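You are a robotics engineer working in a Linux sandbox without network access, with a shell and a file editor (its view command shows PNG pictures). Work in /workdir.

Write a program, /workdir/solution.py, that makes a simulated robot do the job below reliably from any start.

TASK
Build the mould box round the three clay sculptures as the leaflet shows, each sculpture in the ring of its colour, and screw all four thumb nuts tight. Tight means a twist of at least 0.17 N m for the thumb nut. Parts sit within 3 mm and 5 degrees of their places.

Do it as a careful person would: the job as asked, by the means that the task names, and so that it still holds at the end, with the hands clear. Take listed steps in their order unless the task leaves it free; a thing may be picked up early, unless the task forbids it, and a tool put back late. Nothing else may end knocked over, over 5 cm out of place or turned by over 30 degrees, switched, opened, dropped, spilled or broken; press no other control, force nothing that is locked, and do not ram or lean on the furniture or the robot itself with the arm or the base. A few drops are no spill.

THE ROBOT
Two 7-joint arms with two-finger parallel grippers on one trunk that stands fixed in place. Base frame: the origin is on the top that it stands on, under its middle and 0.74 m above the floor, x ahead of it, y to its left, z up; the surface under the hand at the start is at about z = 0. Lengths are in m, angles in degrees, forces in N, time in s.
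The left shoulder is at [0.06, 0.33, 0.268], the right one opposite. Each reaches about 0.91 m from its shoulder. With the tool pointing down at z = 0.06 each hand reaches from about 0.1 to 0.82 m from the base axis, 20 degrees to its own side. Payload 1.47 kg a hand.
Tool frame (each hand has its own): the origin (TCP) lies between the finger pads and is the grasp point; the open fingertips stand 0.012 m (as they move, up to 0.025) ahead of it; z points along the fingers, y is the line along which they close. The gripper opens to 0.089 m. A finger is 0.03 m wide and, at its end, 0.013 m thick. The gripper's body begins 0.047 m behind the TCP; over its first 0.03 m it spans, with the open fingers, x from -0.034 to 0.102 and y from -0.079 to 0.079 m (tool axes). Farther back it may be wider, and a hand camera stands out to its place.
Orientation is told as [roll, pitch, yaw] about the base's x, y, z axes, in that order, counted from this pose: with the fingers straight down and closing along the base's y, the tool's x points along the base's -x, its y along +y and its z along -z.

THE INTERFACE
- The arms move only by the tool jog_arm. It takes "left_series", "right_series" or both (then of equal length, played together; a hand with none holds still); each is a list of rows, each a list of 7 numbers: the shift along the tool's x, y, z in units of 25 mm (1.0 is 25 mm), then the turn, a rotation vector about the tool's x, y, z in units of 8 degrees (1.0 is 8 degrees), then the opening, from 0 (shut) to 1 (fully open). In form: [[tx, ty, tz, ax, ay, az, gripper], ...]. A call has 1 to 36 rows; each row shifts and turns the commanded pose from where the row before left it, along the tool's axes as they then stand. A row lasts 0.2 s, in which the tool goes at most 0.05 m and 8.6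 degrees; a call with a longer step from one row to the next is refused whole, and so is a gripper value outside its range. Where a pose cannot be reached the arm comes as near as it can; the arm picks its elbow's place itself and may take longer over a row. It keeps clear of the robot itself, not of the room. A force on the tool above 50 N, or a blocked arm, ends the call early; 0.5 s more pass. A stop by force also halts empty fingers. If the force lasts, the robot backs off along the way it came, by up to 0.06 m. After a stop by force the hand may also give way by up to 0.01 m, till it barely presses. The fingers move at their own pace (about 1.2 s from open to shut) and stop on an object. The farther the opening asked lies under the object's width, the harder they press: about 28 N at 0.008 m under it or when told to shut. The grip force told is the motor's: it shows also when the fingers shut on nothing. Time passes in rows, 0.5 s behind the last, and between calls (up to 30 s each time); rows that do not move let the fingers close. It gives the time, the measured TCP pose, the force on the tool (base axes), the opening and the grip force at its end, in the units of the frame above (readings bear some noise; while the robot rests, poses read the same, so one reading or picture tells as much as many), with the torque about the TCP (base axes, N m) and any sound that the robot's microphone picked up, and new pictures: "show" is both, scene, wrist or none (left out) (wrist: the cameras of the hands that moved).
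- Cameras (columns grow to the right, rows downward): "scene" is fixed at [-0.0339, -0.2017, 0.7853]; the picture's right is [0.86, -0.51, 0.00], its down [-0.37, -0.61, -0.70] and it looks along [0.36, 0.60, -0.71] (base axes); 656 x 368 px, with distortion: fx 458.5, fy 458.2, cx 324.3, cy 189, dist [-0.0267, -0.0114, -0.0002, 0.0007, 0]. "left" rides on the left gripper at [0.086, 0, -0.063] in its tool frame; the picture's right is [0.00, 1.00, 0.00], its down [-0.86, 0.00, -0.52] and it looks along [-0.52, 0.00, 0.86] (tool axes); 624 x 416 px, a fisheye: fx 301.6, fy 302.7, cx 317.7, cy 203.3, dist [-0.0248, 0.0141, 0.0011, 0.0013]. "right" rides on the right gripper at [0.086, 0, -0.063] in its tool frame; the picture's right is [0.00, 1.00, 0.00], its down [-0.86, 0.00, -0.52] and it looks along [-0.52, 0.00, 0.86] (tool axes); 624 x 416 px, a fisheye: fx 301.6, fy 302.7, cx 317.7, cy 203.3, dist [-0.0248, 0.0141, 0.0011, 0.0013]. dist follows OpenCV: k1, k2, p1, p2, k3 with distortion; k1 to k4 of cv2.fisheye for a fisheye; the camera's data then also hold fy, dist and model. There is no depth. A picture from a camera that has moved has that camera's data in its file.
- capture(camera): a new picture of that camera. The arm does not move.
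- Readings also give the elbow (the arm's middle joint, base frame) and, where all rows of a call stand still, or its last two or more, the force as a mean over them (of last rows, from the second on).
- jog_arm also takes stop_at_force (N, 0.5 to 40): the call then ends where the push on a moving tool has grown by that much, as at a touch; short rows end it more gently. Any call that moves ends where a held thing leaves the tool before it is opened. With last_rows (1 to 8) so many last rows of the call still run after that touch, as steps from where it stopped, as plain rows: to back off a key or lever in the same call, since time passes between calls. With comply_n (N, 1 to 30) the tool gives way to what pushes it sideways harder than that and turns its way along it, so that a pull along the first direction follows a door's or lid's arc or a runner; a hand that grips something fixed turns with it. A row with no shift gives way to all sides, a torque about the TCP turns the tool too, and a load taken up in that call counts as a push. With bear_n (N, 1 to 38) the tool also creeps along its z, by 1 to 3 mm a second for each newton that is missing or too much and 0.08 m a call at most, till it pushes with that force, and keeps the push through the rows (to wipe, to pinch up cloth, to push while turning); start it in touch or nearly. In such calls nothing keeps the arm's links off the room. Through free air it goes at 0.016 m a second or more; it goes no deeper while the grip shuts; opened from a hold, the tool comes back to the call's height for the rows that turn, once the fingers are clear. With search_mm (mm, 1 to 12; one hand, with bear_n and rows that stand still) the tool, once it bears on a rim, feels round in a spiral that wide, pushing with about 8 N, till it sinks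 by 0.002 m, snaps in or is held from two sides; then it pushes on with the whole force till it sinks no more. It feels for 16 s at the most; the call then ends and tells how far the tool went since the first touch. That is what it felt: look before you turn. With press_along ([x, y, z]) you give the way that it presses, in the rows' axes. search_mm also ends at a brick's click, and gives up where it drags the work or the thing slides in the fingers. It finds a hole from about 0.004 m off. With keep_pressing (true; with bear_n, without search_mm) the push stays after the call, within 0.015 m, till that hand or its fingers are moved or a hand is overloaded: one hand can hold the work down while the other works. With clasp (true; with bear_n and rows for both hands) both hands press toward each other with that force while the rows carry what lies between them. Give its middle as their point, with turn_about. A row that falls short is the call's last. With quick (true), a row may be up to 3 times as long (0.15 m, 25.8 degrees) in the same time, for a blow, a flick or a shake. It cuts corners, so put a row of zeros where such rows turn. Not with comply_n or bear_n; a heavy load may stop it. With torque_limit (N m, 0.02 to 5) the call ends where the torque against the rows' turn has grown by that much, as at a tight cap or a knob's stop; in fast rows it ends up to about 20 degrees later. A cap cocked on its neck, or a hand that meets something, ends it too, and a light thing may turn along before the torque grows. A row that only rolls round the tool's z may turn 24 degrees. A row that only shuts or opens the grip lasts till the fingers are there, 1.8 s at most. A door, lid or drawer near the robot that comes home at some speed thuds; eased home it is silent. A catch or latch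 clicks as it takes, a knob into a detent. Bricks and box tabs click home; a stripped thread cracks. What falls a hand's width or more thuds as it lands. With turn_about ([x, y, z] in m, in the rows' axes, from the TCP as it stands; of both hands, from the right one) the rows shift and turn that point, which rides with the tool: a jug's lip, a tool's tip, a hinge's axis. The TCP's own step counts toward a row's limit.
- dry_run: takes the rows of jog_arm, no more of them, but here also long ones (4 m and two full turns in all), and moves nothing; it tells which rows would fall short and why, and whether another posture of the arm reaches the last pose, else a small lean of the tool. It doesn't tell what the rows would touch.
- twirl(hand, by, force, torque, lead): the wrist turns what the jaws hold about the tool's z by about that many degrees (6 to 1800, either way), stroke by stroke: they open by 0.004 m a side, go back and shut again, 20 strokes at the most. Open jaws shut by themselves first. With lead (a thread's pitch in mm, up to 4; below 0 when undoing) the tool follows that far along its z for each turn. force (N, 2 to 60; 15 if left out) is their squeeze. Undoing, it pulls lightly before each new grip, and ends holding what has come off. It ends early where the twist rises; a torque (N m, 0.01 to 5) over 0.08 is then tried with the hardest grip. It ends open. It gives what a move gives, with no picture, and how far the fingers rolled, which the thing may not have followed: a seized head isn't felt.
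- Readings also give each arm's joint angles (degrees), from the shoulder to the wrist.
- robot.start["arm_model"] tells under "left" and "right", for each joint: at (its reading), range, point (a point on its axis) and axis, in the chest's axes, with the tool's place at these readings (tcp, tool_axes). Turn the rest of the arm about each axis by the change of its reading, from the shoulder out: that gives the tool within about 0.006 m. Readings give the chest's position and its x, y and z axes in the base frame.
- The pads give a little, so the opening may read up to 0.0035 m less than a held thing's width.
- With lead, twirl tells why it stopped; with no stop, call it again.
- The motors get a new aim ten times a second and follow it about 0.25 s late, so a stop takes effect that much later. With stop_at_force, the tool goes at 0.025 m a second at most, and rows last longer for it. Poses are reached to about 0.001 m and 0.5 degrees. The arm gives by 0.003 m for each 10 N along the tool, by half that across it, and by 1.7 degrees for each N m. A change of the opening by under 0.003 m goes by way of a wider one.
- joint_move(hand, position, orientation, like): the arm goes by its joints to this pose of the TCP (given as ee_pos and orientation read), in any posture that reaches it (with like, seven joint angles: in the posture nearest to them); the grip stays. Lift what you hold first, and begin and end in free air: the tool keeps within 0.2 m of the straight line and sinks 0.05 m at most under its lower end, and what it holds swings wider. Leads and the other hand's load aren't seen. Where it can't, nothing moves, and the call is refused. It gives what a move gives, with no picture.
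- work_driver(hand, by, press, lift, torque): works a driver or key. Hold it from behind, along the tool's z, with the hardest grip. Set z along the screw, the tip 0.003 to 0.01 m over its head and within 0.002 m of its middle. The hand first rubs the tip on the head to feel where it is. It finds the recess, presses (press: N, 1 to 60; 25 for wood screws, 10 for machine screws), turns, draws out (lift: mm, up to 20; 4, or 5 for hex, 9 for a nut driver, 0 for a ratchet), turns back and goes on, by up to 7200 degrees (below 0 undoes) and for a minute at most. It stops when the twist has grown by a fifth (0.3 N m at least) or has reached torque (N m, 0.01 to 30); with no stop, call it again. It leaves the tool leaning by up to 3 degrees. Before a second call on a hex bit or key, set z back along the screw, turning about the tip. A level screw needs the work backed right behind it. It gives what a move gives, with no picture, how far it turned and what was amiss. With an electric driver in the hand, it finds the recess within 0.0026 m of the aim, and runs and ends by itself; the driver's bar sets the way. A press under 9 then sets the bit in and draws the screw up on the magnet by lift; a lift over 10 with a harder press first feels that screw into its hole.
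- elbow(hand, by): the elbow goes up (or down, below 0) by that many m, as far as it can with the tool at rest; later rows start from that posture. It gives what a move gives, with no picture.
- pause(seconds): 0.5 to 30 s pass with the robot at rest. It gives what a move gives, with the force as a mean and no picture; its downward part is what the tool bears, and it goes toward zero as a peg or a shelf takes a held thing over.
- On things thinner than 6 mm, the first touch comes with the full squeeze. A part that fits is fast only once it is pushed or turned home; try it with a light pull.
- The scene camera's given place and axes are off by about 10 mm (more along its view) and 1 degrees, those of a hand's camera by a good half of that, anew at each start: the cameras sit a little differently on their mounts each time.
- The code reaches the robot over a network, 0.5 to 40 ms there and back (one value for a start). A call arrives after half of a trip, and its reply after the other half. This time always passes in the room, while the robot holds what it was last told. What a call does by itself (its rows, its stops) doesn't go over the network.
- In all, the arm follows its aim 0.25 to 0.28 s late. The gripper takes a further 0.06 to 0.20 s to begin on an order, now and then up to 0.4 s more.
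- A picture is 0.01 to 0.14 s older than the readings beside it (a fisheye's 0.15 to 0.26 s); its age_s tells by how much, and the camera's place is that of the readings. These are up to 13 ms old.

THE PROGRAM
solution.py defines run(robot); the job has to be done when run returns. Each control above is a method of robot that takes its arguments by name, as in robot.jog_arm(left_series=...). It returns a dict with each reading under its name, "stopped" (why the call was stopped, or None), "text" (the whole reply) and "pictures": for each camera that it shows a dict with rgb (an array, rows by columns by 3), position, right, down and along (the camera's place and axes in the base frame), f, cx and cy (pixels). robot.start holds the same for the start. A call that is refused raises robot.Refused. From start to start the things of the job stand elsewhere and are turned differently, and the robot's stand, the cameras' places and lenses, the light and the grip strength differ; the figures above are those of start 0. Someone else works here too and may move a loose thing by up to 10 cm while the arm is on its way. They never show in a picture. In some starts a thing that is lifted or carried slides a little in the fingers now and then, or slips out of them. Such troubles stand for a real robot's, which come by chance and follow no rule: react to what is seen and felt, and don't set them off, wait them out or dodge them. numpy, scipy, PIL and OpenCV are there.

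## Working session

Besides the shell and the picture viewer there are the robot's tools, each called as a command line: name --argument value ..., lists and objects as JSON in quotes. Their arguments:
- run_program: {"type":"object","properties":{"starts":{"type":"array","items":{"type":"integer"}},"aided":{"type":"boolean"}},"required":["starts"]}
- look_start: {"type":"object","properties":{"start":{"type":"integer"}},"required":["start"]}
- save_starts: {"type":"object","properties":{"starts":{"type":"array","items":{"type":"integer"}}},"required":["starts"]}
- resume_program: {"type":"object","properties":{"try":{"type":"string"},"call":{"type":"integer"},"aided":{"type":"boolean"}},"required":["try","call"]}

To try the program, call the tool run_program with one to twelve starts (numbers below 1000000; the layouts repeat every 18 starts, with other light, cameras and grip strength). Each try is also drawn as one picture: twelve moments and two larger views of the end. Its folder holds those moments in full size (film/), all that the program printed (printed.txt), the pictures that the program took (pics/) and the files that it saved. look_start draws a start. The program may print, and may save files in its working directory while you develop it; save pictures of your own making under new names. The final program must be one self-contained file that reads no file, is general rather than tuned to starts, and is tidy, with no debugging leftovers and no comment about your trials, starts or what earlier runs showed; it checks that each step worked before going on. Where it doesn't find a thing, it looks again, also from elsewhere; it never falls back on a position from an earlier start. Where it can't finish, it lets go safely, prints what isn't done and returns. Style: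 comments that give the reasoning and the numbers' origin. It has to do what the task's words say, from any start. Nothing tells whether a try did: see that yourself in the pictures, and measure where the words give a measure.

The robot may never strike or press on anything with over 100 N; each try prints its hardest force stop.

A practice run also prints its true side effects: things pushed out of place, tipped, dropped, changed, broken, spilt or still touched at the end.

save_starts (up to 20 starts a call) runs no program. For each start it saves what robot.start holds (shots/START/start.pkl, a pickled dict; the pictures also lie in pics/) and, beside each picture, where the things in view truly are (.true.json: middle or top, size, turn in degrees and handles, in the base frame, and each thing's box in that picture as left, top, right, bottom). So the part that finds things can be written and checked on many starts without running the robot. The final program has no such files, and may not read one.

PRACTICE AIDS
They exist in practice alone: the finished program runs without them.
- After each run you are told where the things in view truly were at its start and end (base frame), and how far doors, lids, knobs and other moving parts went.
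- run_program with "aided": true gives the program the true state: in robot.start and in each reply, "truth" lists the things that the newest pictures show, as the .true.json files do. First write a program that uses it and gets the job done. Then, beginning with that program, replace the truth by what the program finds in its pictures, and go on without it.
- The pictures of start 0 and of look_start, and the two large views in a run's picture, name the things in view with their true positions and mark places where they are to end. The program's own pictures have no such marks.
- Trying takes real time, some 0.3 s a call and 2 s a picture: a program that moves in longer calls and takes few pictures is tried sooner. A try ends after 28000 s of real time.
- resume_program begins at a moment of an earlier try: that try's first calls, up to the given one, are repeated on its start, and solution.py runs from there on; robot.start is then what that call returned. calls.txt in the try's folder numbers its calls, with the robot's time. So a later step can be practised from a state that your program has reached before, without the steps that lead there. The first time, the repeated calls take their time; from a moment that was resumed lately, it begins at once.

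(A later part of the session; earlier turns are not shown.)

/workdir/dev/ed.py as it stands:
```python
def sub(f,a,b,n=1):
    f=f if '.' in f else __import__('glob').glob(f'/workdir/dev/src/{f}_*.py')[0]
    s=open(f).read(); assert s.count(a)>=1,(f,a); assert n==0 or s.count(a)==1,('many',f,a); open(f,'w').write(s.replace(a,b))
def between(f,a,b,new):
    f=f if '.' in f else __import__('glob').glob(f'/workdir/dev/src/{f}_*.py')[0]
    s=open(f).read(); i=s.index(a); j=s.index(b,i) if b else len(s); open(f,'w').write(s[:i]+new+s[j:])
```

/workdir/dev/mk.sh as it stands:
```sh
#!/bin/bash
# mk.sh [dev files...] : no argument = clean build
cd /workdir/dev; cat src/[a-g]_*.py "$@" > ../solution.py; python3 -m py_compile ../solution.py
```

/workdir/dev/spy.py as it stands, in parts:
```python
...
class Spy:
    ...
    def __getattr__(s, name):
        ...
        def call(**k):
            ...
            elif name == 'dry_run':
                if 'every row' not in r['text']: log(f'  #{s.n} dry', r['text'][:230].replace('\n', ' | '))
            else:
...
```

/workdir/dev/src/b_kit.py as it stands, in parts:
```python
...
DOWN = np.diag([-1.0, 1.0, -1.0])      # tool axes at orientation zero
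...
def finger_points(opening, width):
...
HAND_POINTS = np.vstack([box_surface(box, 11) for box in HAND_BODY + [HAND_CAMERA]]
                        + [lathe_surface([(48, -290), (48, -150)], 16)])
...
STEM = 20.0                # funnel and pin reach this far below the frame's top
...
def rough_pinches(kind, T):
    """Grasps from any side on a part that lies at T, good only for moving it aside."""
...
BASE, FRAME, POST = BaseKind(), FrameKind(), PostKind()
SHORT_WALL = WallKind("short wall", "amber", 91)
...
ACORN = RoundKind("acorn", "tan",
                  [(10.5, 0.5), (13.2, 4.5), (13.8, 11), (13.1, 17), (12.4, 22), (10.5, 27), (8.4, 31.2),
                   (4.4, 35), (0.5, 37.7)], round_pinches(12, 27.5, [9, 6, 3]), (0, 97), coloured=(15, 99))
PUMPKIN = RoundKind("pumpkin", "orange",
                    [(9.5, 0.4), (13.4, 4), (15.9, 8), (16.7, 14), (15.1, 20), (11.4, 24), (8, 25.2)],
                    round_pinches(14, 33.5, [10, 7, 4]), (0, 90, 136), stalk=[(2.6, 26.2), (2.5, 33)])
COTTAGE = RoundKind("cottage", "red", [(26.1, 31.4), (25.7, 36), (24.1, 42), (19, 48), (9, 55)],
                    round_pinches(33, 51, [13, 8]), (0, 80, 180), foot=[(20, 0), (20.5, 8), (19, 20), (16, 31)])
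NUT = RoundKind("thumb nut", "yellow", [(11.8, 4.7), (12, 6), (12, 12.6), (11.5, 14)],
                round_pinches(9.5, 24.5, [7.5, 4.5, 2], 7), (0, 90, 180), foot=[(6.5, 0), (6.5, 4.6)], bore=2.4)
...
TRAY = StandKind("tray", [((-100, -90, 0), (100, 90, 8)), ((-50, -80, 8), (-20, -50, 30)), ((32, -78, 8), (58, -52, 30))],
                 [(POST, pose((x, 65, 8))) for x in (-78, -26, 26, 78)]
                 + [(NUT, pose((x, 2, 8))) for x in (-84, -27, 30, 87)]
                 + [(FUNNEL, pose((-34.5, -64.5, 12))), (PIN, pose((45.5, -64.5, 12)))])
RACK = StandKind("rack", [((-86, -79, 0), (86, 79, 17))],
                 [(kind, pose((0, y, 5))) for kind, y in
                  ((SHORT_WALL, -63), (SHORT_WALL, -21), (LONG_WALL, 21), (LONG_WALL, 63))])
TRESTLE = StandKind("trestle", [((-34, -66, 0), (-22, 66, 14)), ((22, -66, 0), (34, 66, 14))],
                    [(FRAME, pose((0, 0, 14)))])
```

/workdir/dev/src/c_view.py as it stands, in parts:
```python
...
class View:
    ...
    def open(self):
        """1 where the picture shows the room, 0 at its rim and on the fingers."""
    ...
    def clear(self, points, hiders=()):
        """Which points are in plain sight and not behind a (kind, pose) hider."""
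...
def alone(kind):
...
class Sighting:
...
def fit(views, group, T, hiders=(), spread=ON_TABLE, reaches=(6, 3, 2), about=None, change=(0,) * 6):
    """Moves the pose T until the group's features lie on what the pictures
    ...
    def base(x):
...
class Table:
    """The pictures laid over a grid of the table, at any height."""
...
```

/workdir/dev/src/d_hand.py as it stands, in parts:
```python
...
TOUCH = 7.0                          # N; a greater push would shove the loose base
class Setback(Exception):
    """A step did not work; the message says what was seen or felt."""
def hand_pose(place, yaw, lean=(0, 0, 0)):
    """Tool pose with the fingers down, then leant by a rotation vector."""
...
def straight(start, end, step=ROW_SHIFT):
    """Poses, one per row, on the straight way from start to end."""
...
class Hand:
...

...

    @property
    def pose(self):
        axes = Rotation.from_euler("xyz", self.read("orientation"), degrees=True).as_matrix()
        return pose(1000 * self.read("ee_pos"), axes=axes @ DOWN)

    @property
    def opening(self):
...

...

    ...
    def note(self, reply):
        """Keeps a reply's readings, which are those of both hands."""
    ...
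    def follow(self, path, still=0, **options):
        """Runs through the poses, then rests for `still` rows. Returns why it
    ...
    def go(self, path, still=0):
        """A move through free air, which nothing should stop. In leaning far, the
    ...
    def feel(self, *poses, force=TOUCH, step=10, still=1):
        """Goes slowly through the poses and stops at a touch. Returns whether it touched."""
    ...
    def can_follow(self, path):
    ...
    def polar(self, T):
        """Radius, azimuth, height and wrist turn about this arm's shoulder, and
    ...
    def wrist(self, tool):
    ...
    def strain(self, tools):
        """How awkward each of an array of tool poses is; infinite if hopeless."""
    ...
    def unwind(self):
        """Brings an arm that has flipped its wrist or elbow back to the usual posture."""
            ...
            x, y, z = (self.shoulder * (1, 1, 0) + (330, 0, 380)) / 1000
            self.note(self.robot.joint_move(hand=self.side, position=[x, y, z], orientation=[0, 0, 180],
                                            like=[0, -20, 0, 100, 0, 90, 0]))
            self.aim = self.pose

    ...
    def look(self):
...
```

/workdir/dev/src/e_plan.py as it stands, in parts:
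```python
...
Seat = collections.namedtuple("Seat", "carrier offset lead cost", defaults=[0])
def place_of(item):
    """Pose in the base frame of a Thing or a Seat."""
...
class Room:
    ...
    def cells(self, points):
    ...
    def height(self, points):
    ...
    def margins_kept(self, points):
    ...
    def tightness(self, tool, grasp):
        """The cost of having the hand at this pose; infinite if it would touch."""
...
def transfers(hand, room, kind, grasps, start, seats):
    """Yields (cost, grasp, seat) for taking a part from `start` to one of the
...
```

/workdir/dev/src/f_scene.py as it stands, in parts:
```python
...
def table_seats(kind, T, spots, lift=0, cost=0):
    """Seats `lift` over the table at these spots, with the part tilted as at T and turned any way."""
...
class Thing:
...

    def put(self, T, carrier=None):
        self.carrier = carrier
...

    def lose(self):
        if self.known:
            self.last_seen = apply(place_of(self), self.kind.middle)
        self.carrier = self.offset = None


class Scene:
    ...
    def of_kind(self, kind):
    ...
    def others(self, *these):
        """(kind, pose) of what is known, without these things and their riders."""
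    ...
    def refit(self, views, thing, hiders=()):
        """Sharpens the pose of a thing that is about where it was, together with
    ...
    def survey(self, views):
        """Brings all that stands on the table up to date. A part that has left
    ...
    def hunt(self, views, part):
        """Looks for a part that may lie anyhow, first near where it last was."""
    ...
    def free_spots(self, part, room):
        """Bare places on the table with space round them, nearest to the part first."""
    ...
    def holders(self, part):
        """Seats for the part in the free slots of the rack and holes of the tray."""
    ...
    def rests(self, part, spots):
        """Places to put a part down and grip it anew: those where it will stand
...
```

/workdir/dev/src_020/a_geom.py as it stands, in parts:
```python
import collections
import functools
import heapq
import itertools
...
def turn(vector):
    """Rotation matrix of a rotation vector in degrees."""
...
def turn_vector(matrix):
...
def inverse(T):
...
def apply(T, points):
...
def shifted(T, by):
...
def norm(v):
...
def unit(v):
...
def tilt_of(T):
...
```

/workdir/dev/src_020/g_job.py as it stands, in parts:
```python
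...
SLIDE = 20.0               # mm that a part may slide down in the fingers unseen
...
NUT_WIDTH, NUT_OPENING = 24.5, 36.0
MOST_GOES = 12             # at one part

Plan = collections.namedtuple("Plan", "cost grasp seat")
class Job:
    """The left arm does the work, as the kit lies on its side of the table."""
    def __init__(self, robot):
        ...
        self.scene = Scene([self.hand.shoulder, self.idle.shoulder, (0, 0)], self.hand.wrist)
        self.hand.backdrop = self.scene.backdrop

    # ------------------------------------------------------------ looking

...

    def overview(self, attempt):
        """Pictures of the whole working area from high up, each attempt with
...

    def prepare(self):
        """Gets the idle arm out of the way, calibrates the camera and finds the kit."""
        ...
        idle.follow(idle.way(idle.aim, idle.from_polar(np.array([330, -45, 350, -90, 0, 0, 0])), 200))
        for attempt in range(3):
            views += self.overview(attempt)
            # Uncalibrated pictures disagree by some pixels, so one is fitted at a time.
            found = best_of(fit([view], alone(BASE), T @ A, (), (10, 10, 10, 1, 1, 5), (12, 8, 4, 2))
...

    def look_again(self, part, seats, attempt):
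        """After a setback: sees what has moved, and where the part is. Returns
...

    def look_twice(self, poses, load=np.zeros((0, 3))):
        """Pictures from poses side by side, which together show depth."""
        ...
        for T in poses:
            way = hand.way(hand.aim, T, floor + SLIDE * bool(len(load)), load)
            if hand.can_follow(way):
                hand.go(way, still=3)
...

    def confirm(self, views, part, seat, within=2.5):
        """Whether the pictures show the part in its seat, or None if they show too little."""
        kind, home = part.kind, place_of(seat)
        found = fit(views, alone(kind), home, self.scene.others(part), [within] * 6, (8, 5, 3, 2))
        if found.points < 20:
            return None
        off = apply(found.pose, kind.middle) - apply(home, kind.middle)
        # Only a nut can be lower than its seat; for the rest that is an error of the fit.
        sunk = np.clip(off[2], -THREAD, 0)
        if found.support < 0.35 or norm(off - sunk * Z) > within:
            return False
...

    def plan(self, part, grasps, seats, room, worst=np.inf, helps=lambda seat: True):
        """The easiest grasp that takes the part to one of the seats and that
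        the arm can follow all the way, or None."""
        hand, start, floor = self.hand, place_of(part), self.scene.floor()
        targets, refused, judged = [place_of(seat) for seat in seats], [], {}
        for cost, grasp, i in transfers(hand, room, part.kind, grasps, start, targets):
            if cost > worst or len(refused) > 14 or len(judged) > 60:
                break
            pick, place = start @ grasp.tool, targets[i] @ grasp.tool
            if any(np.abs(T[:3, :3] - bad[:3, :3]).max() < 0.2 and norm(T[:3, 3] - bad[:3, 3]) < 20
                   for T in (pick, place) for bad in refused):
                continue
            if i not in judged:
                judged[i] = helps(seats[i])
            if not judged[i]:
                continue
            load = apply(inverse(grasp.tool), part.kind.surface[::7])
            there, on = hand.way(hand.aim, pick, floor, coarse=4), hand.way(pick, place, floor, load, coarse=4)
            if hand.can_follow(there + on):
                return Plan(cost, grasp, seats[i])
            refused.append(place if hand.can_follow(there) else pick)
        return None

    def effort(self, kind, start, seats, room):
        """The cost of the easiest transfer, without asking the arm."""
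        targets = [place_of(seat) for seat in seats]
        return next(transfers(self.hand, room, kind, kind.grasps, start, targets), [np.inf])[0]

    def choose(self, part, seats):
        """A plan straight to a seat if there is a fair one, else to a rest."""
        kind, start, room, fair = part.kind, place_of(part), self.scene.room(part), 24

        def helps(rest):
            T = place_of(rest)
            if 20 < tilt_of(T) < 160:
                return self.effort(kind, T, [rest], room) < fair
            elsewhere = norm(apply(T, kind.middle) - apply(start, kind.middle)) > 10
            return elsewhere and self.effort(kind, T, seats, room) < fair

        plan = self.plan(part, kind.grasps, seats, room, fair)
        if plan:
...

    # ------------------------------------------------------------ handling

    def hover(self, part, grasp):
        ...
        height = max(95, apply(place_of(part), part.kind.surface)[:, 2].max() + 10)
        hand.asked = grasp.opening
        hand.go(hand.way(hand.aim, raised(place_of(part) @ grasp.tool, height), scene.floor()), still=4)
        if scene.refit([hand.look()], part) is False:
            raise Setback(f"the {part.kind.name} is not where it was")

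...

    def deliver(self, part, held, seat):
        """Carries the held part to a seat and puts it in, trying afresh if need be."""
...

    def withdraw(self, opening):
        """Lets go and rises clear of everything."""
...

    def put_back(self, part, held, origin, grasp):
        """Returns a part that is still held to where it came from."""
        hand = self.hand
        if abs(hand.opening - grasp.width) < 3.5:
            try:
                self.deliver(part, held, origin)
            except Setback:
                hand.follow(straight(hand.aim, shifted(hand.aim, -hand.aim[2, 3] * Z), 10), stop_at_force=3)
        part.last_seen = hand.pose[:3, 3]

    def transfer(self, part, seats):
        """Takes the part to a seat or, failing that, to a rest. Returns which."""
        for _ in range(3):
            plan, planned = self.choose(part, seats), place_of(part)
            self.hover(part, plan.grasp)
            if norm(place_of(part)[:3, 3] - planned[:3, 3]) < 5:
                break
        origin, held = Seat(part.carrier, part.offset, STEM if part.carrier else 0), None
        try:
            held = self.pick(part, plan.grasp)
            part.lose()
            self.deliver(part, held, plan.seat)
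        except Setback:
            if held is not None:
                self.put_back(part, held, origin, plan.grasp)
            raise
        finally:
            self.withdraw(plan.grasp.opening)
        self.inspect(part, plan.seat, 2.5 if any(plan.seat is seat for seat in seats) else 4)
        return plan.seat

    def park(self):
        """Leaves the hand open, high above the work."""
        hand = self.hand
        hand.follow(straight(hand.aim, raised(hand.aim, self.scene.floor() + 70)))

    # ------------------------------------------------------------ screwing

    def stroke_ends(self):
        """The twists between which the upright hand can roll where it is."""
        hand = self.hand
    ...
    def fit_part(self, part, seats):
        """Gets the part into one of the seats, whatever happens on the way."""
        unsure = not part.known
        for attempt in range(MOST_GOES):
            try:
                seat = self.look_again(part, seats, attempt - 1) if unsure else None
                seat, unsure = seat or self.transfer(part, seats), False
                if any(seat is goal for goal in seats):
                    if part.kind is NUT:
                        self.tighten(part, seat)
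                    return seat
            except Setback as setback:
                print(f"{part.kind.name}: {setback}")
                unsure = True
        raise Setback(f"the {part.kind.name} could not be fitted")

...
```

```bash
cd /workdir/dev; cat > e7.py <<'E'
from ed import *
sub('g','MOST_GOES = 12             # at one part','MOST_GOES = 16             # at one part\nFAIR = 24                  # the cost of a transfer up to which no new grip is worth it')
sub('g','''        self.hand.backdrop = self.scene.backdrop
''','''        self.hand.backdrop = self.scene.backdrop
        self.blocked = []          # tool poses that did not work for the part in hand
''')
between('g','    def overview(self','    def prepare','''    def overview(self, sweep):
        """Pictures of the whole working area from high up. Further sweeps have
        the hand turned other ways, and take in the sides too."""
        hand, twist = self.hand, (-180, -100, -260)[sweep]
        stations = [(380, 55), (380, 5), (380, -45)]
        if sweep:
            stations = [(260, 100), *stations, (200 * sweep + 80, -70)]
        hand.unwind()
        views = [self.look_at(hand.shoulder + turn(azimuth * Z) @ (radius, 0, 0), 340, twist)
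                 for radius, azimuth in stations[::1 if hand.polar(hand.aim)[1] > 5 else -1]]
        return [view for view in views if view]

    def look_round(self, point, offset=0):
        """Close pictures of a point from four sides."""
        twists = np.add((-60, -140, -220, -300), offset)[::1 if self.hand.twist > -180 else -1]
        views = [self.look_at(point, self.scene.floor() + 90, twist) for twist in twists]
        return [view for view in views if view]

''')
sub('g','''        for attempt in range(3):
            views += self.overview(attempt)
''','''        for sweep in range(3):
            views += self.overview(sweep)
''')
between('g','    def look_again(self','    def look_twice','''    def locate(self, views, part, seats):
        """Finds the part on its stand, in one of the seats, or lying anyhow.
        Returns the seat if it is in one."""
        scene = self.scene
        scene.survey(views)
        if part.known and part.carrier in (scene.tray, scene.rack, scene.trestle) and scene.refit(views, part):
            return None
        part.lose()
        for seat in (seats + scene.holders(part))[::len(part.kind.same)]:
            if self.confirm(views, part, seat):
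                return seat
        scene.hunt(views, part)
        return None

    def look_again(self, part, seats, attempt):
        """Sees what has moved and where the part is, from afar and then from
        close by. Returns the seat that it is in, if any."""
        views, studied = [], []
        for sweep in range(3):
            views += self.overview(sweep)
            for _ in range(3):
                seat, point = self.locate(views, part, seats), part.last_seen
                if point is None or any(norm(point - other) < 60 for other in studied):
                    break
                views += self.look_round(point, (0, 25, -25)[attempt % 3])
                studied.append(point)
            if part.known:
                return seat
        return None

''')
sub('g','''            way = hand.way(hand.aim, T, floor + SLIDE * bool(len(load)), load)
            if hand.can_follow(way):''','''            # A load goes at half speed, as whatever falls from a fast hand rolls far.
            way = hand.way(hand.aim, T, floor + SLIDE, load, 0.5) if len(load) else hand.way(hand.aim, T, floor)
            if hand.can_follow(way):''')
sub('g','''    def confirm(self, views, part, seat, within=2.5):
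        """Whether the pictures show the part in its seat, or None if they show too little."""
        kind, home = part.kind, place_of(seat)
        found = fit(views, alone(kind), home, self.scene.others(part), [within] * 6, (8, 5, 3, 2))
        if found.points < 20:
            return None
''','''    def confirm(self, views, part, seat, within=2.5):
        """Whether the pictures show the part in its seat."""
        kind, home = part.kind, place_of(seat)
        found = fit(views, alone(kind), home, self.scene.others(part), [within] * 6, (8, 5, 3, 2))
''')
sub('g','if found.support < 0.35 or norm(off','if found.points < 20 or found.support < 0.35 or norm(off')
between('g','    def plan(self','    # ------------------------------------------------------------ handling','''    def plan(self, part, grasps, seats, room, worst=np.inf, helps=lambda seat: True):
        """The easiest grasp that takes the part to one of the seats and that
        the arm can follow all the way, or None."""
        hand, start, floor = self.hand, place_of(part), self.scene.floor()
        refused, judged = [], {}
        for cost, grasp, seat in transfers(hand, room, part.kind, grasps, start, seats):
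            if cost > worst or len(refused) > 14 or len(judged) > 60:
                break
            pick, place = start @ grasp.tool, place_of(seat) @ grasp.tool
            if any(np.abs(T[:3, :3] - bad[:3, :3]).max() < 0.2 and norm(T[:3, 3] - bad[:3, 3]) < 20
                   for T in (pick, place) for bad in refused + self.blocked):
                continue
            if id(seat) not in judged:
                judged[id(seat)] = helps(seat)
            if not judged[id(seat)]:
                continue
            load = apply(inverse(grasp.tool), part.kind.surface[::7])
            there, on = hand.way(hand.aim, pick, floor, coarse=4), hand.way(pick, place, floor, load, coarse=4)
            if hand.can_follow(there + on):
                return Plan(cost, grasp, seat)
            refused.append(place if hand.can_follow(there) else pick)
        return None

    def effort(self, kind, start, seats, room):
        """The cost of the easiest transfer, without asking the arm."""
        return next(transfers(self.hand, room, kind, kind.grasps, start, seats), [np.inf])[0]

    def choose(self, part, seats):
        """A plan straight to a seat if there is a fair one, else by way of a rest."""
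        kind, start, room = part.kind, place_of(part), self.scene.room(part)

        def leads_to(goals, worst):
            def helps(rest):
                T = place_of(rest)
                elsewhere = norm(apply(T, kind.body) - apply(start, kind.body)).mean() > 15
                return elsewhere and self.effort(kind, T, goals, room) < worst
            return helps

        plan = self.plan(part, kind.grasps, seats, room, FAIR)
        if plan:
            return plan
        spots = self.scene.free_spots(part, room)
        upright, halfway = self.scene.rests(part, spots)
        onward = leads_to(seats + upright[::7], 2 * FAIR)
        # Hemmed in, it is first moved into the open as it lies, by whatever grip there is.
        aside = table_seats(kind, start, [spot for spot in spots if norm(spot - start[:3, 3] * (1, 1, 0)) > 50])
        plan = (self.plan(part, kind.grasps, upright, room, 1.5 * FAIR, leads_to(seats, FAIR))
                or self.plan(part, kind.grasps, seats, room, 2 * FAIR)
                or self.plan(part, kind.grasps, upright, room, np.inf, leads_to(seats, 1.5 * FAIR))
                or self.plan(part, kind.grasps, halfway, room, np.inf, onward)
                or self.plan(part, kind.grasps, seats, room)
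                or self.plan(part, [*kind.grasps, *rough_pinches(kind, start)], aside, room))
        if not plan:
            self.blocked.clear()
            raise Setback(f"no way was found to grip the {kind.name}")
        return plan

''')
sub('g','''        hand.asked = grasp.opening
        hand.go(''','''        hand.asked = grasp.opening
        hand.go(''')
between('g','    def deliver(self','    def withdraw','''    def deliver(self, part, held, seat, grasp):
        """Carries the held part to a seat and puts it in, trying afresh if need be."""
        hand, depth = self.hand, STEM
        # Feeling about may swing a round part in the fingers, so that is tried by sight first.
        for search in (2.5 if part.kind.period else 0, 2.5, 4, 4):
            if hand.feel(shifted(hand.aim, depth * Z), force=2 * TOUCH, still=0):
                raise Setback(f"the {part.kind.name} is stuck")
            held = self.carry(part, held, seat)
            place = place_of(seat) @ inverse(held)
            if (norm(turn_vector((held @ grasp.tool)[:3, :3])) > 8
                    and np.isinf(hand.strain(place) + self.scene.room(part).tightness(place, grasp))):
                raise Setback(f"the {part.kind.name} has swung in the fingers")
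            if self.insert(part, held, seat, search):
                part.put(place_of(seat), seat.carrier)
                return
            depth = max(place_of(seat)[2, 3] + seat.lead - (hand.pose @ held)[2, 3], 0) + 5
        raise Setback(f"the {part.kind.name} does not go into its place")

''')
between('g','    def put_back(self','    def park','''    def put_back(self, part, held, origin, grasp):
        """Returns a part that is still held to where it came from, or else sets
        it down in the open, or else where the hand is."""
        hand, room = self.hand, self.scene.room(part)

        def effort(seat):
            place = place_of(seat) @ inverse(held)
            return hand.strain(place) + room.tightness(place, grasp)

        aside = table_seats(part.kind, hand_pose((0, 0, 0), 0) @ held, self.scene.free_spots(part, room))
        for seat in [origin, *sorted(aside, key=effort)[:1], None]:
            part.last_seen = apply(hand.pose @ held, part.kind.middle)
            if abs(hand.opening - grasp.width) > 3.5:
                return
            if seat is None:
                hand.follow(straight(hand.aim, shifted(hand.aim, -hand.aim[2, 3] * Z), 10), stop_at_force=3)
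                return
            with contextlib.suppress(Setback):
                return self.deliver(part, held, seat, grasp._replace(tool=inverse(held)))

    def transfer(self, part, seats):
        """Takes the part to a seat or, failing that, to a rest. Returns which."""
        self.hand.unwind()
        for _ in range(3):
            (_, grasp, seat), planned = self.choose(part, seats), place_of(part)
            self.blocked.append(planned @ grasp.tool)
            self.hover(part, grasp)
            if norm(place_of(part)[:3, 3] - planned[:3, 3]) < 5:
                break
        origin, held = Seat(part.carrier, part.offset, STEM if part.carrier else 0), None
        try:
            held = self.pick(part, grasp)
            self.blocked[-1] = place_of(seat) @ grasp.tool
            part.lose()
            self.deliver(part, held, seat, grasp)
            self.blocked.pop()
        except Setback:
            if self.hand.opening < 2:
                self.blocked.pop()
            if held is not None:
                self.put_back(part, held, origin, grasp)
            raise
        finally:
            self.withdraw(grasp.opening)
        if seat.carrier:
            self.inspect(part, seat, 2.5 if seat.carrier.kind.colour else 4)
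        else:
            # On the bare table it may have rolled or righted itself.
            part.lose()
        return seat

''')
sub('g','''        unsure = not part.known
        for attempt in range(MOST_GOES):
            try:
                seat = self.look_again(part, seats, attempt - 1) if unsure else None
                seat, unsure = seat or self.transfer(part, seats), False
                if any(seat is goal for goal in seats):
                    if part.kind is NUT:
                        self.tighten(part, seat)
                    return seat
''','''        unsure, self.blocked = False, []
        for attempt in range(MOST_GOES):
            try:
                seat = self.look_again(part, seats, attempt) if unsure or not part.known else None
                if not part.known:
                    break
                if not any(seat is goal for goal in seats):
                    seat, unsure = self.transfer(part, seats), False
                if any(seat is goal for goal in seats):
                    if part.kind is NUT:
                        self.tighten(part, seat)
                    return seat
''')
sub('g','''could not be fitted")''','''{'could not be fitted' if part.known else 'was not found'}")''')
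sub('a','import collections\n','import collections\nimport contextlib\n')
sub('d','''            self.note(self.robot.joint_move(hand=self.side, position=[x, y, z], orientation=[0, 0, 180],
                                            like=[0, -20, 0, 100, 0, 90, 0]))
''','''            with contextlib.suppress(self.robot.Refused):
                self.note(self.robot.joint_move(hand=self.side, position=[x, y, z], orientation=[0, 0, 180],
                                                like=[0, -20, 0, 100, 0, 90, 0]))
''')
E
python3 e7.py && ./mk.sh && sed -n 1,200p src/e_plan.py | sed -n '/^def transfers/,$p'; cat ../shots/0/pics/*scene.true.json | head -c 1500; ls ../shots/0 ../shots/0/pics; ls ../runs/016_start1
```

```text
def transfers(hand, room, kind, grasps, start, seats):
    """Yields (cost, grasp, seat) for taking a part from `start` to one of the
    seats in one of the grasps, the easiest first."""
    picks = start @ np.array([grasp.tool for grasp in grasps]).reshape(-1, 4, 4)
    strains = hand.strain(picks)
    usable = [i for i in np.flatnonzero(np.isfinite(strains))
              if len(seats) < 100 or np.isfinite(room.tightness(picks[i], grasps[i]))]
    if not (usable and seats):
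        return
    grasps, picks = [grasps[i] for i in usable], picks[usable]
    places = np.array([place_of(seat) for seat in seats])[:, None] @ np.array([grasp.tool for grasp in grasps])
    turning = 1 - np.sum(places[..., :3, 0] * picks[..., :3, 0], -1)
    costs = (strains[usable] + hand.strain(places) + turning / 3
             + [grasp.cost for grasp in grasps] + [[seat.cost] for seat in seats])
    # Clearance is the dear part, so it is only worked out as far as needed.
    waiting = []
    for t, g in zip(*np.unravel_index(np.argsort(costs, axis=None), costs.shape)):
        while waiting and waiting[0][0] <= costs[t, g]:
            cost, best_g, best_t = heapq.heappop(waiting)
            yield cost, grasps[best_g], seats[best_t]
        if np.isinf(costs[t, g]):
            break
        cost = costs[t, g] + room.tightness(picks[g], grasps[g])
        if np.isfinite(cost):
            cost += room.tightness(places[t, g], grasps[g])
        if np.isfinite(cost) and not fouls(kind, grasps[g]):
            heapq.heappush(waiting, (cost, g, t))
    for cost, g, t in sorted(waiting):
        yield cost, grasps[g], seats[t]
{"time_s": 0.0, "things": [{"name": "mould box base", "centre": [0.265, 0.44, 0.057], "size": [0.206, 0.154, 0.114], "yaw": -92.0, "tilt": 0, "foot_top_z": [0.0, 0.114], "box": [247, 149, 342, 258]}, {"name": "clay cottage", "centre": [0.208, 0.282, 0.028], "size": [0.053, 0.053, 0.056], "yaw": -103.0, "tilt": 0, "foot_top_z": [0.0, 0.057], "box": [287, 252, 315, 284]}, {"name": "clay pumpkin", "centre": [0.102, 0.194, 0.017], "size": [0.034, 0.032, 0.033], "yaw": -81.0, "tilt": 0, "foot_top_z": [0.0, 0.033], "box": [266, 322, 284, 341]}, {"name": "clay acorn", "centre": [0.168, 0.142, 0.019], "size": [0.028, 0.027, 0.037], "yaw": -71.0, "tilt":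 0, "foot_top_z": [0.0, 0.037], "box": [313, 327, 329, 346]}, {"name": "corner post", "centre": [0.447, 0.272, 0.048], "size": [0.022, 0.022, 0.08], "yaw": -99.0, "tilt": 0, "foot_top_z": [0.008, 0.088], "box": [393, 197, 411, 233]}, {"name": "corner post", "centre": [0.439, 0.221, 0.048], "size": [0.022, 0.022, 0.08], "yaw": -99.0, "tilt": 0, "foot_top_z": [0.008, 0.088], "box": [405, 215, 424, 250]}, {"name": "corner post", "centre": [0.431, 0.169, 0.048], "size": [0.022, 0.022, 0.08], "yaw": -99.0, "tilt": 0, "foot_top_z": [0.008, 0.088], "box": [417, 233, 439, 269]}, {"name": "corner post", "centre": [0.422, 0.118, 0.048], "size": [0.022, 0.022, 0.08], "yaw": -99.0, "tilt": 0, "foot_top_z": [0.008, 0.088], "box": [430, 253, 454, 290]}, {"name": "short wall", "centre": [0.113, 0.708, 0.045], "size": [0.091, 0.005, 0.08], "yaw": -119../shots/0:
pics
start.pkl

../shots/0/pics:
000_left.json
000_left.png
000_left.true.json
000_right.json
000_right.png
000_right.true.json
000_scene.json
000_scene.png
000_scene.true.json
calls.txt
film.png
log.txt
looks.pkl
printed.txt
solution.py
```

```bash
cd /workdir/dev; cat > e7.py <<'E'
from ed import *
between('g','''        self.hand.unwind()
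        for _ in range(3):
            (_, grasp''','''        if seat.carrier:
            self.inspect''','''        hand, held = self.hand, None
        hand.unwind()
        _, grasp, seat = self.choose(part, seats)
        tried = place_of(part) @ grasp.tool
        try:
            self.hover(part, grasp)
            origin = Seat(part.carrier, part.offset, STEM if part.carrier else 0)
            held = self.pick(part, grasp)
            tried = place_of(seat) @ grasp.tool
            part.lose()
            self.deliver(part, held, seat, grasp)
        except Setback:
            # A slip says nothing against the pose; anything else does.
            if held is None or hand.opening > 2:
                self.blocked.append(tried)
            if held is not None:
                self.put_back(part, held, origin, grasp)
            raise
        finally:
            self.withdraw(grasp.opening)
''')
sub('g','''        if scene.refit([hand.look()], part) is False:
            raise''','''        planned = place_of(part)[:3, 3]
        if scene.refit([hand.look()], part) is False or norm(place_of(part)[:3, 3] - planned) > 6:
            raise''')
E
python3 e7.py; ./mk.sh; python3 - <<'E'
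import json
for s in (0,13):
    for t in json.load(open(f'/workdir/shots/{s}/pics/000_scene.true.json'))['things']: print(s,t['name'],t['centre'],t['size'],t['yaw'])
E
cat ev2.sh; cat t2.py | head -30
```

```text
0 mould box base [0.265, 0.44, 0.057] [0.206, 0.154, 0.114] -92.0
0 clay cottage [0.208, 0.282, 0.028] [0.053, 0.053, 0.056] -103.0
0 clay pumpkin [0.102, 0.194, 0.017] [0.034, 0.032, 0.033] -81.0
0 clay acorn [0.168, 0.142, 0.019] [0.028, 0.027, 0.037] -71.0
0 corner post [0.447, 0.272, 0.048] [0.022, 0.022, 0.08] -99.0
0 corner post [0.439, 0.221, 0.048] [0.022, 0.022, 0.08] -99.0
0 corner post [0.431, 0.169, 0.048] [0.022, 0.022, 0.08] -99.0
0 corner post [0.422, 0.118, 0.048] [0.022, 0.022, 0.08] -99.0
0 short wall [0.113, 0.708, 0.045] [0.091, 0.005, 0.08] -119.0
0 short wall [0.15, 0.688, 0.045] [0.091, 0.005, 0.08] -119.0
0 long wall [0.187, 0.668, 0.045] [0.143, 0.005, 0.08] -119.0
0 long wall [0.223, 0.648, 0.045] [0.143, 0.005, 0.08] -119.0
0 clamp frame [0.428, 0.682, 0.018] [0.18, 0.128, 0.008] -106.0
0 pouring funnel [0.312, 0.25, 0.039] [0.04, 0.04, 0.054] -99.0
0 depth pin [0.299, 0.171, 0.031] [0.016, 0.016, 0.038] -99.0
0 thumb nut [0.386, 0.288, 0.015] [0.025, 0.024, 0.014] -99.0
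13 mould box base [0.329, 0.046, 0.057] [0.206, 0.154, 0.114] -94.0
13 clay cottage [0.12, -0.134, 0.028] [0.053, 0.053, 0.056] -90.0
13 clay pumpkin [0.199, -0.084, 0.017] [0.034, 0.032, 0.033] -116.0
13 clay acorn [0.206, -0.156, 0.019] [0.028, 0.027, 0.037] -84.0
13 corner post [0.451, -0.131, 0.048] [0.022, 0.022, 0.08] -97.0
13 corner post [0.444, -0.183, 0.048] [0.022, 0.022, 0.08] -97.0
13 corner post [0.437, -0.234, 0.048] [0.022, 0.022, 0.08] -97.0
13 corner post [0.431, -0.286, 0.048] [0.022, 0.022, 0.08] -97.0
13 short wall [0.177, 0.3, 0.045] [0.091, 0.005, 0.08] -89.0
13 short wall [0.219, 0.3, 0.045] [0.091, 0.005, 0.08] -89.0
13 long wall [0.261, 0.301, 0.045] [0.143, 0.005, 0.08] -89.0
13 long wall [0.303, 0.301, 0.045] [0.143, 0.005, 0.08] -89.0
13 clamp frame [0.434, 0.298, 0.018] [0.18, 0.128, 0.008] -92.0
13 pouring funnel [0.316, -0.157, 0.039] [0.04, 0.04, 0.054] -97.0
13 depth pin [0.306, -0.237, 0.031] [0.016, 0.016, 0.038] -97.0
13 thumb nut [0.389, -0.117, 0.015] [0.025, 0.024, 0.014] -97.0
#!/bin/bash
# terse recovery events
grep -nE "^(SETBACK|confirm True|DONE|HUNT|PLAN|INSERTED .* False|find|refit False)" /workdir/runs/$1/log.txt | awk -F: -v a=${2:-23} -v b=${3:-99999} '$1>=a && $1<=b' | sed -E "s/(HUNT \w+) \[[^]]*\]/\1/; s/\['//; s/'\]//; s/', '/ /g; s/ +/ /g; s/\[ /[/g; s/([0-9])\.([] ])/\1\2/g; s/; the commanded.*//; s/stopped in //; s/\(left hand\)//; s/ -?0\]/]/g; s/ cpu.*//; s/(confirm True [^ ]+ off [^]]*\]).*/\1/; s/is not seen to sit as it should/unseen/; s/SETBACK/!!/; s/ yaw [-0-9.]+ tilt/ t/g" | cut -c1-${W:-120}
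from vt import *
NAMES={'mould box base':BASE,'clay cottage':COTTAGE,'clay pumpkin':PUMPKIN,'clay acorn':ACORN,'corner post':POST,'short wall':SHORT_WALL,'long wall':LONG_WALL,'clamp frame':FRAME,'pouring funnel':FUNNEL,'depth pin':PIN,'thumb nut':NUT}
def world(s):
    th=[]
    for t in json.load(open(f'/workdir/shots/{s}/pics/000_scene.true.json'))['things']:
        T=pose(np.r_[t['centre'][:2],t['foot_top_z'][0]]*1000,t['yaw'])
        for k in range(4 if t['name']=='thumb nut' else 1): th.append([NAMES[t['name']],T@pose((57*k,0,0))])
    return th
if __name__=='__main__':
  for s in range(18):
    rd=pickle.load(open(f'/workdir/shots/{s}/start.pkl','rb')); H=Hand(None,'left',rd); th=world(s); B=th[0][1]
    fixed=np.vstack([lathe_surface([(72,0),(72,340)],3)[::1]+(x,y,0) for x,y in ((60,330),(60,-330),(0,0))]); fixed=fixed[fixed[:,2]>339]
    spin=lambda at:[B@pose(at,a) for a in range(0,360,15)]
    jobs=[(ACORN,spin((42,22,14))),(PUMPKIN,spin((16,-20,14))),(COTTAGE,spin((-38,2,14)))]+[(POST,[B@pose((*r,14),a)]) for r,a in zip(RODS,(180,-90,0,90))]
    jobs+=[(SHORT_WALL,[B@pose((x,0,14),a) for a in (90,-90)]) for x in (-78,78)]+[(LONG_WALL,[B@pose((0,y,14),a) for a in (0,180)]) for y in (52,-52)]+[(FRAME,[B@pose((0,0,94))])]+[(NUT,spin((*r,102))) for r in RODS]+[(FUNNEL,spin((52,-26,82))),(PIN,spin((-52,26,82)))]
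    done=[]; out=[]; t0=time.time()
    for kind,targets in jobs:
        i=[i for i,t in enumerate(th) if t[0] is kind and i not in done][0]
        room=Room(np.vstack([fixed]+[apply(t[1],t[0].surface) for j,t in enumerate(th) if j!=i]))
        p=next(transfers(H,room,kind,th[i][1],targets),None); done.append(i)
        if p is None: out.append(kind.name[:4]+':NONE'); th[i][1]=targets[0]; continue
        l=angle_between(-Z,(th[i][1]@p[1].tool)[:3,2]); th[i][1]=targets[p[2]]
        if p[0]>4 or l>1: out.append(f'{kind.name[:8]}:{p[0]:.0f}/{l:.0f}')
    print(s,f'{time.time()-t0:.1f}s',*out)
```

```bash
cd /workdir/dev; cat > t16.py <<'E'
from vt import *
import sys
def job_of(s):
    rd=pickle.load(open(f'/workdir/shots/{s}/start.pkl','rb'))
    class R:
        start=rd
        def dry_run(s,**k): return {'text':'every row'}
    j=Job(R()); sc=j.scene; tr={}
    for t in json.load(open(f'/workdir/shots/{s}/pics/000_scene.true.json'))['things']:
        tr.setdefault(NAMES[t['name']],[]).append(pose(np.r_[t['centre'][:2],t['foot_top_z'][0]]*1000,t['yaw']))
    sc.base.put(tr[BASE][0])
    for k in (ACORN,PUMPKIN,COTTAGE): sc.of_kind(k)[0].put(tr[k][0])
    sc.tray.put(tr[POST][0]@inverse(TRAY.holds[0][1])); sc.rack.put(tr[SHORT_WALL][0]@inverse(RACK.holds[0][1])); sc.trestle.put(tr[FRAME][0]@inverse(TRESTLE.holds[0][1]))
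    posts = apply(place_of(sc.tray), [offset[:3, 3] for kind, offset in TRAY.holds if kind is POST]); sc.leaflet=np.array([posts[:, 0].max() + 45, posts[:, 1].mean()])
    sc.bare=np.ones(Table.SPOTS.shape[:2],bool).ravel()
    return j
def show(j,part,seats,p,t):
    f=lambda T:'[%d %d tw%d l%d,%d]'%tuple(j.hand.polar(T)[[0,1,3,4,5]])
    return f"{p.cost:.0f} {'goal' if any(p.seat is s for s in seats) else 'rest'+('H' if p.seat.carrier else '')+f' t{tilt_of(place_of(p.seat)):.0f}'} {f(place_of(part)@p.grasp.tool)}>{f(place_of(p.seat)@p.grasp.tool)} {time.time()-t:.0f}s"
def upto(j,kind,verbose=False):
    for k,carrier,places,lead in j.steps():
        waiting=j.scene.of_kind(k); seats=[Seat(carrier,T@A,lead) for T in places for A in k.same]
        if k is kind: return waiting[0],seats
        for i,part in enumerate(waiting[:]):
            if verbose:
                t=time.time(); part=min(waiting,key=lambda p:j.effort(k,place_of(p),seats,j.scene.room(p))); waiting.remove(part)
                try: p=j.choose(part,seats)
                except Setback as e: print('   ',e); p=Plan(99,k.grasps[0],seats[0])
                if p.cost>9 or not any(p.seat is s for s in seats): print('   ',k.name,show(j,part,seats,p,t))
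                seat=p.seat if any(p.seat is s for s in seats) else seats[0]
            else: seat=seats[0]
            part.put(place_of(seat),seat.carrier); taken=apply(seat.offset,k.middle); seats=[s for s in seats if norm(apply(s.offset,k.middle)-taken)>10]
def attitudes(kind):
    if kind.tilts: return [turn(t*X) for t in kind.tilts if t or kind is NUT]
    if kind is FRAME: return [np.eye(3),turn(180*X)]
    if kind is POST: return [turn(90*X)@turn(a*Z) for a in (0,90,180,270)]
    return [turn(90*X)]
def drop(j,part,rng,A=None):
    kind=part.kind; a=place_of(part)[:3,3]; b=place_of(j.scene.base)[:3,3]; room=j.scene.room(part); At=attitudes(kind)
    while True:
        T=pose(a+(b-a)*rng.uniform(0,0.7)+rng.normal(0,60,3),rng.uniform(0,360))@pose(axes=At[rng.integers(len(At))] if A is None else A)
        P=apply(T,kind.surface); h=room.height(P)
        if np.ptp(h)<1 and h.max()<20: part.put(shifted(T,(h.max()-P[:,2].min())*Z)); return
def settle(part):
    k,T=part.kind,place_of(part)
    if part.carrier is None and k.tilts:
        t=min(k.tilts,key=lambda t:abs(t-tilt_of(T))); ax=unit(np.cross(Z,T[:3,2])+1e-9); m=apply(T,k.middle)
        T=pose(axes=turn(ax*(t-tilt_of(T)))@T[:3,:3]); T=shifted(T,m-apply(T,k.middle)); part.put(shifted(T,-apply(T,k.surface)[:,2].min()*Z))
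def solve(j,part,seats):
    out=[]
    for i in range(5):
        t=time.time()
        try: p=j.choose(part,seats)
        except Setback as e: out.append(f'NONE {time.time()-t:.0f}s'); break
        out.append(show(j,part,seats,p,t))
        if any(p.seat is s for s in seats): break
        part.put(place_of(p.seat),p.seat.carrier); settle(part)
    return out
if __name__=='__main__':
    if sys.argv[1]=='all':
        for s in range(18): print('layout',s); upto(job_of(s),None,True)
    else:
        for name in sys.argv[1].split(','):
            kind=globals()[name]
            for n in eval(sys.argv[2]):
                rng=np.random.default_rng(n); s=n%18; j=job_of(s); part,seats=upto(j,kind); drop(j,part,rng); T=place_of(part)
                print(name,n,apply(T,kind.middle).round(),f't{tilt_of(T):.0f}:',' | '.join(solve(j,part,seats)),flush=True)
E
time python3 t16.py all
```

```text
layout 0
    acorn 9 goal [219 -60 tw-175 l0,7]>[235 17 tw-94 l-7,0] 0s
    pumpkin 15 goal [146 -72 tw-173 l-1,14]>[211 26 tw-208 l7,13] 0s
    cottage 12 goal [157 -18 tw-219 l9,11]>[253 34 tw-306 l11,-9] 0s
    corner post 9 goal [404 -23 tw-255 l7,1]>[155 12 tw-194 l1,7] 0s
layout 1
    acorn 11 goal [216 -50 tw-208 l3,6]>[304 11 tw-51 l-5,-4] 1s
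    pumpkin 16 goal [138 -67 tw-172 l-3,22]>[284 17 tw-222 l15,16] 0s
    cottage 12 goal [141 -16 tw-162 l-6,21]>[324 24 tw-304 l18,-12] 0s
layout 2
    acorn 13 goal [215 -66 tw-172 l0,0]>[232 15 tw-217 l0,0] 1s
    pumpkin 14 goal [152 -67 tw-183 l0,14]>[211 25 tw-212 l8,12] 0s
    cottage 18 goal [121 -26 tw-205 l9,20]>[255 33 tw-310 l17,-14] 0s
    corner post 9 goal [388 -24 tw-239 l12,7]>[156 12 tw-199 l5,14] 0s
layout 3
    acorn 10 goal [263 -53 tw-143 l0,0]>[261 11 tw-203 l0,0] 1s
    pumpkin 11 goal [182 -53 tw-173 l0,7]>[227 19 tw-196 l2,7] 0s
    cottage 15 goal [118 -37 tw-198 l9,28]>[263 28 tw-295 l27,-12] 0s
layout 4
    acorn 15 goal [161 -60 tw-185 l1,14]>[287 16 tw-94 l-14,1] 0s
    pumpkin 11 goal [212 -39 tw-141 l-4,5]>[260 23 tw-206 l3,6] 1s
    cottage 16 goal [121 20 tw-171 l-3,22]>[302 30 tw-303 l18,-12] 0s
layout 5
    acorn 17 goal [144 -82 tw-154 l-9,20]>[213 18 tw-108 l-21,7] 0s
    pumpkin 12 goal [170 -56 tw-184 l1,14]>[197 28 tw-223 l10,10] 0s
    cottage 22 goal [109 -42 tw-176 l-1,29]>[245 34 tw-319 l19,-22] 0s
    corner post 14 goal [389 -24 tw-241 l13,7]>[133 19 tw-214 l8,12] 0s
layout 6
    acorn 9 goal [272 -56 tw-164 l-2,7]>[247 10 tw-90 l-7,0] 1s
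    pumpkin 18 goal [178 -20 tw-183 l0,7]>[218 18 tw-203 l3,6] 0s
    cottage 13 goal [122 -46 tw-177 l0,22]>[259 27 tw-302 l19,-12] 0s
    thumb nut 12 goal [300 -11 tw-213 l8,12]>[173 3 tw-188 l2,14] 0s
layout 7
    acorn 14 goal [165 -58 tw-176 l0,14]>[273 13 tw-94 l-14,1] 0s
    cottage 17 goal [111 -13 tw-173 l-2,22]>[288 27 tw-303 l18,-12] 0s
    thumb nut 10 goal [320 -7 tw-97 l0,0]>[276 41 tw-182 l0,0] 1s
layout 8
    acorn 17 goal [145 -55 tw-178 l0,14]>[267 11 tw-94 l-14,1] 1s
    pumpkin 11 goal [214 -42 tw-131 l-5,5]>[240 19 tw-207 l3,6] 1s
    no way was found to grip the cottage
    cottage 99 goal [110 9 tw-192 l0,0]>[285 27 tw-215 l0,0] 1s
    thumb nut 13 goal [294 -12 tw-272 l14,0]>[192 7 tw-180 l0,14] 1s
layout 9
    acorn 18 goal [145 -83 tw-149 l-11,19]>[240 19 tw-95 l-22,2] 0s
    pumpkin 12 goal [190 -60 tw-183 l0,14]>[215 27 tw-208 l7,13] 0s
    cottage 13 goal [135 -21 tw-210 l11,19]>[257 35 tw-306 l18,-13] 0s
layout 10
    acorn 13 goal [210 -74 tw-183 l0,0]>[282 10 tw-199 l0,0] 1s
    pumpkin 12 goal [178 -53 tw-210 l7,12]>[248 17 tw-191 l2,14] 0s
    cottage 11 goal [162 -19 tw-55 l18,12]>[278 26 tw-110 l21,-7] 0s
layout 11
    acorn 10 goal [256 -51 tw-143 l-4,6]>[274 14 tw-94 l-7,0] 1s
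    pumpkin 10 goal [197 -49 tw-207 l3,6]>[248 22 tw-207 l3,6] 0s
    cottage 17 goal [118 -22 tw-200 l8,21]>[291 29 tw-304 l18,-12] 0s
    thumb nut 13 goal [291 -7 tw-278 l14,-2]>[286 43 tw-183 l0,14] 1s
layout 12
    acorn 9 goal [274 -58 tw-180 l0,0]>[287 10 tw-212 l0,0] 1s
    pumpkin 17 goal [132 -72 tw-183 l1,22]>[264 17 tw-219 l14,17] 0s
    cottage 13 goal [134 -15 tw-168 l-3,14]>[302 25 tw-302 l12,-8] 0s
    thumb nut 10 goal [310 -10 tw-229 l0,0]>[287 38 tw-180 l0,0] 1s
layout 13
    acorn 9 goal [507 -73 tw-160 l0,0]>[436 -48 tw-150 l0,0] 1s
    corner post 11 goal [717 -58 tw-218 l-9,-11]>[484 -49 tw-44 l10,10] 0s
    short wall 13 goal [162 -12 tw-256 l21,5]>[450 -53 tw-130 l-17,14] 0sTraceback (most recent call last):
  File "/workdir/dev/t16.py", line 61, in <module>
    for s in range(18): print('layout',s); upto(job_of(s),None,True)
                                           ~~~~^^^^^^^^^^^^^^^^^^^^^
  File "/workdir/dev/t16.py", line 27, in upto
    try: p=j.choose(part,seats)
           ~~~~~~~~^^^^^^^^^^^^
  File "/workdir/dev/src/g_job.py", line 186, in choose
    spots = self.scene.free_spots(part, room)
  File "/workdir/dev/src/f_scene.py", line 154, in free_spots
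    for spot in spots[wide[np.argsort(norm(spots[wide] - part.last_seen) - 3 * np.minimum(space[wide], 70))]]:
                                           ~~~~~~~~~~~~^~~~~~~~~~~~~~~~
TypeError: unsupported operand type(s) for -: 'float' and 'NoneType'

real	1m25.737s
user	1m24.420s
sys	0m1.404s
```

```bash
cd /workdir/dev; cat > e7.py <<'E'
from ed import *
sub('f','''    def put(self, T, carrier=None):''','''    @property
    def whereabouts(self):
        """Where its middle is, or last was."""
        return apply(place_of(self), self.kind.middle) if self.known else self.last_seen

    def put(self, T, carrier=None):''')
sub('f','''        if self.known:
            self.last_seen = apply(place_of(self), self.kind.middle)
        self.carrier = self.offset = None''','''        self.last_seen, self.carrier, self.offset = self.whereabouts, None, None''')
sub('f','norm(spots[wide] - part.last_seen)','norm(spots[wide] - part.whereabouts)')
sub('g','self.locate(views, part, seats), part.last_seen','self.locate(views, part, seats), part.whereabouts')
E
python3 e7.py; cat > t17.py <<'E'
from t16 import *
j=job_of(8); part,seats=upto(j,COTTAGE); room=j.scene.room(part); T=place_of(part); h=j.hand
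print(T[:3,3],h.shoulder)
rows=[]
for g in COTTAGE.grasps:
    P=T@g.tool; st=h.strain(P)
    if tilt_of(P@pose(axes=DOWN))<45:
        f=room.margins_kept(apply(P,finger_points(g.opening,g.width))); b=room.margins_kept(apply(P,HAND_POINTS)-6*Z)
        if f and b>1 and g.cost==0: print(h.polar(P).round(),round(float(st),1),f,b,h.wrist(P).round(),norm(h.wrist(P)-h.shoulder).round(),room.tightness(P,g))
E
python3 t17.py | head -30
```

```text
[169. 348.   0.] [ 60.  330.  267.9]
```

```bash
cd /workdir/dev; cat > t17.py <<'E'
from t16 import *
j=job_of(8); part,seats=upto(j,COTTAGE); room=j.scene.room(part); T=place_of(part); h=j.hand
for g in COTTAGE.grasps:
    P=T@g.tool; st=h.strain(P); p=h.polar(P)
    if tilt_of(P@pose(axes=DOWN))<40 and abs(p[3]+180)<25 and g.cost==0 and p[5]>10:
        H=apply(P,HAND_POINTS)-6*Z; F=apply(P,finger_points(g.opening,g.width))
        d=lambda Q:(Q[np.argmin(Q[:,2]-room.grown[1][room.cells(Q)])].round(),np.min(Q[:,2]-room.grown[1][room.cells(Q)]).round())
        print(p.round()[[0,3,4,5]],round(float(st),1),room.margins_kept(F),room.margins_kept(H),d(H))
im=np.uint8(np.clip(room.grown[0]*1.5,0,255)); cv2.imwrite('../v/a.png',im[::-1,::-1][80:480,60:660])
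E
python3 t17.py | head -30
```

```text
[ 116. -192.    8.   37.] 6.4 3 0 (array([248., 360.,  52.]), np.float64(-64.0))
[ 115. -192.    6.   29.] 5.1 3 0 (array([253., 349.,  57.]), np.float64(-59.0))
[ 114. -192.    5.   22.] 7.1 3 0 (array([249., 360.,  67.]), np.float64(-48.0))
[ 113. -192.    3.   15.] inf 3 0 (array([135., 350., 124.]), np.float64(-218.0))
[ 116. -178.   -2.   37.] 6.3 3 0 (array([247., 359.,  52.]), np.float64(-64.0))
[ 115. -177.   -1.   30.] 5.0 3 0 (array([252., 360.,  57.]), np.float64(-59.0))
[ 114. -177.   -1.   22.] 6.8 3 0 (array([247., 359.,  67.]), np.float64(-48.0))
[ 113. -177.   -1.   15.] inf 3 0 (array([132., 359., 124.]), np.float64(-218.0))
[ 116. -163.  -11.   36.] 6.4 3 0 (array([237., 348.,  62.]), np.float64(-53.0))
[ 115. -163.   -9.   29.] 5.2 3 0 (array([238., 348.,  79.]), np.float64(-37.0))
[ 114. -163.   -7.   22.] 7.4 3 1 (array([238., 348., 106.]), np.float64(-10.0))
[ 113. -163.   -4.   14.] inf 3 0 (array([130., 349., 124.]), np.float64(-218.0))
```

View /workdir/v/a.png

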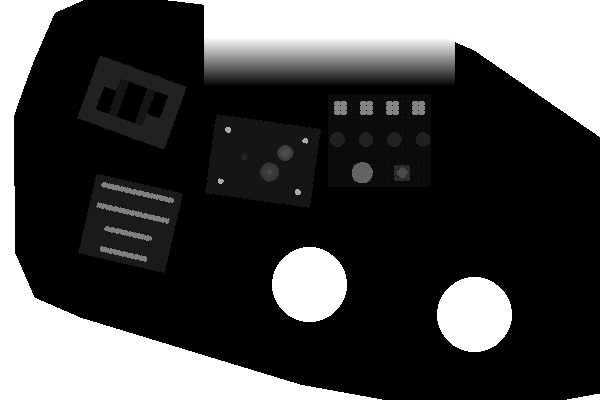

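```bash
cd /workdir/dev; cat > t17.py <<'E'
from t16 import *
j=job_of(8); part,seats=upto(j,COTTAGE); room=j.scene.room(part); T=place_of(part); h=j.hand
raw=[cv2.dilate(room.heights,cv2.getStructuringElement(cv2.MORPH_ELLIPSE,(2*k+1,2*k+1))) for k in range(0,8)]
for g in COTTAGE.grasps:
    P=T@g.tool; st=h.strain(P); p=h.polar(P)
    if tilt_of(P@pose(axes=DOWN))<60 and g.cost==0:
        H=apply(P,HAND_POINTS)-6*Z; F=apply(P,finger_points(g.opening,g.width))
        m=lambda Q:2*sum((Q[:,2]>=r[room.cells(Q)]).all() for r in raw)-2
        if m(H)>=0 and m(F)>=0: print(p.round()[[0,3,4,5]],round(float(st),1),'fingers',m(F),'body',m(H))
E
python3 t17.py | head -30
```

```text
[ 114. -192.    5.   22.] 7.1 fingers 14 body 0
[ 114. -177.   -1.   22.] 6.8 fingers 14 body 0
[ 113. -177.   -1.   15.] inf fingers 14 body 0
[ 114. -163.   -7.   22.] 7.4 fingers 12 body 4
[ 114. -149.  -16.   26.] 5.3 fingers 0 body 0
[ 114. -148.  -12.   19.] 8.5 fingers 0 body 0
[ 114. -207.   10.   20.] 8.0 fingers 4 body 4
```

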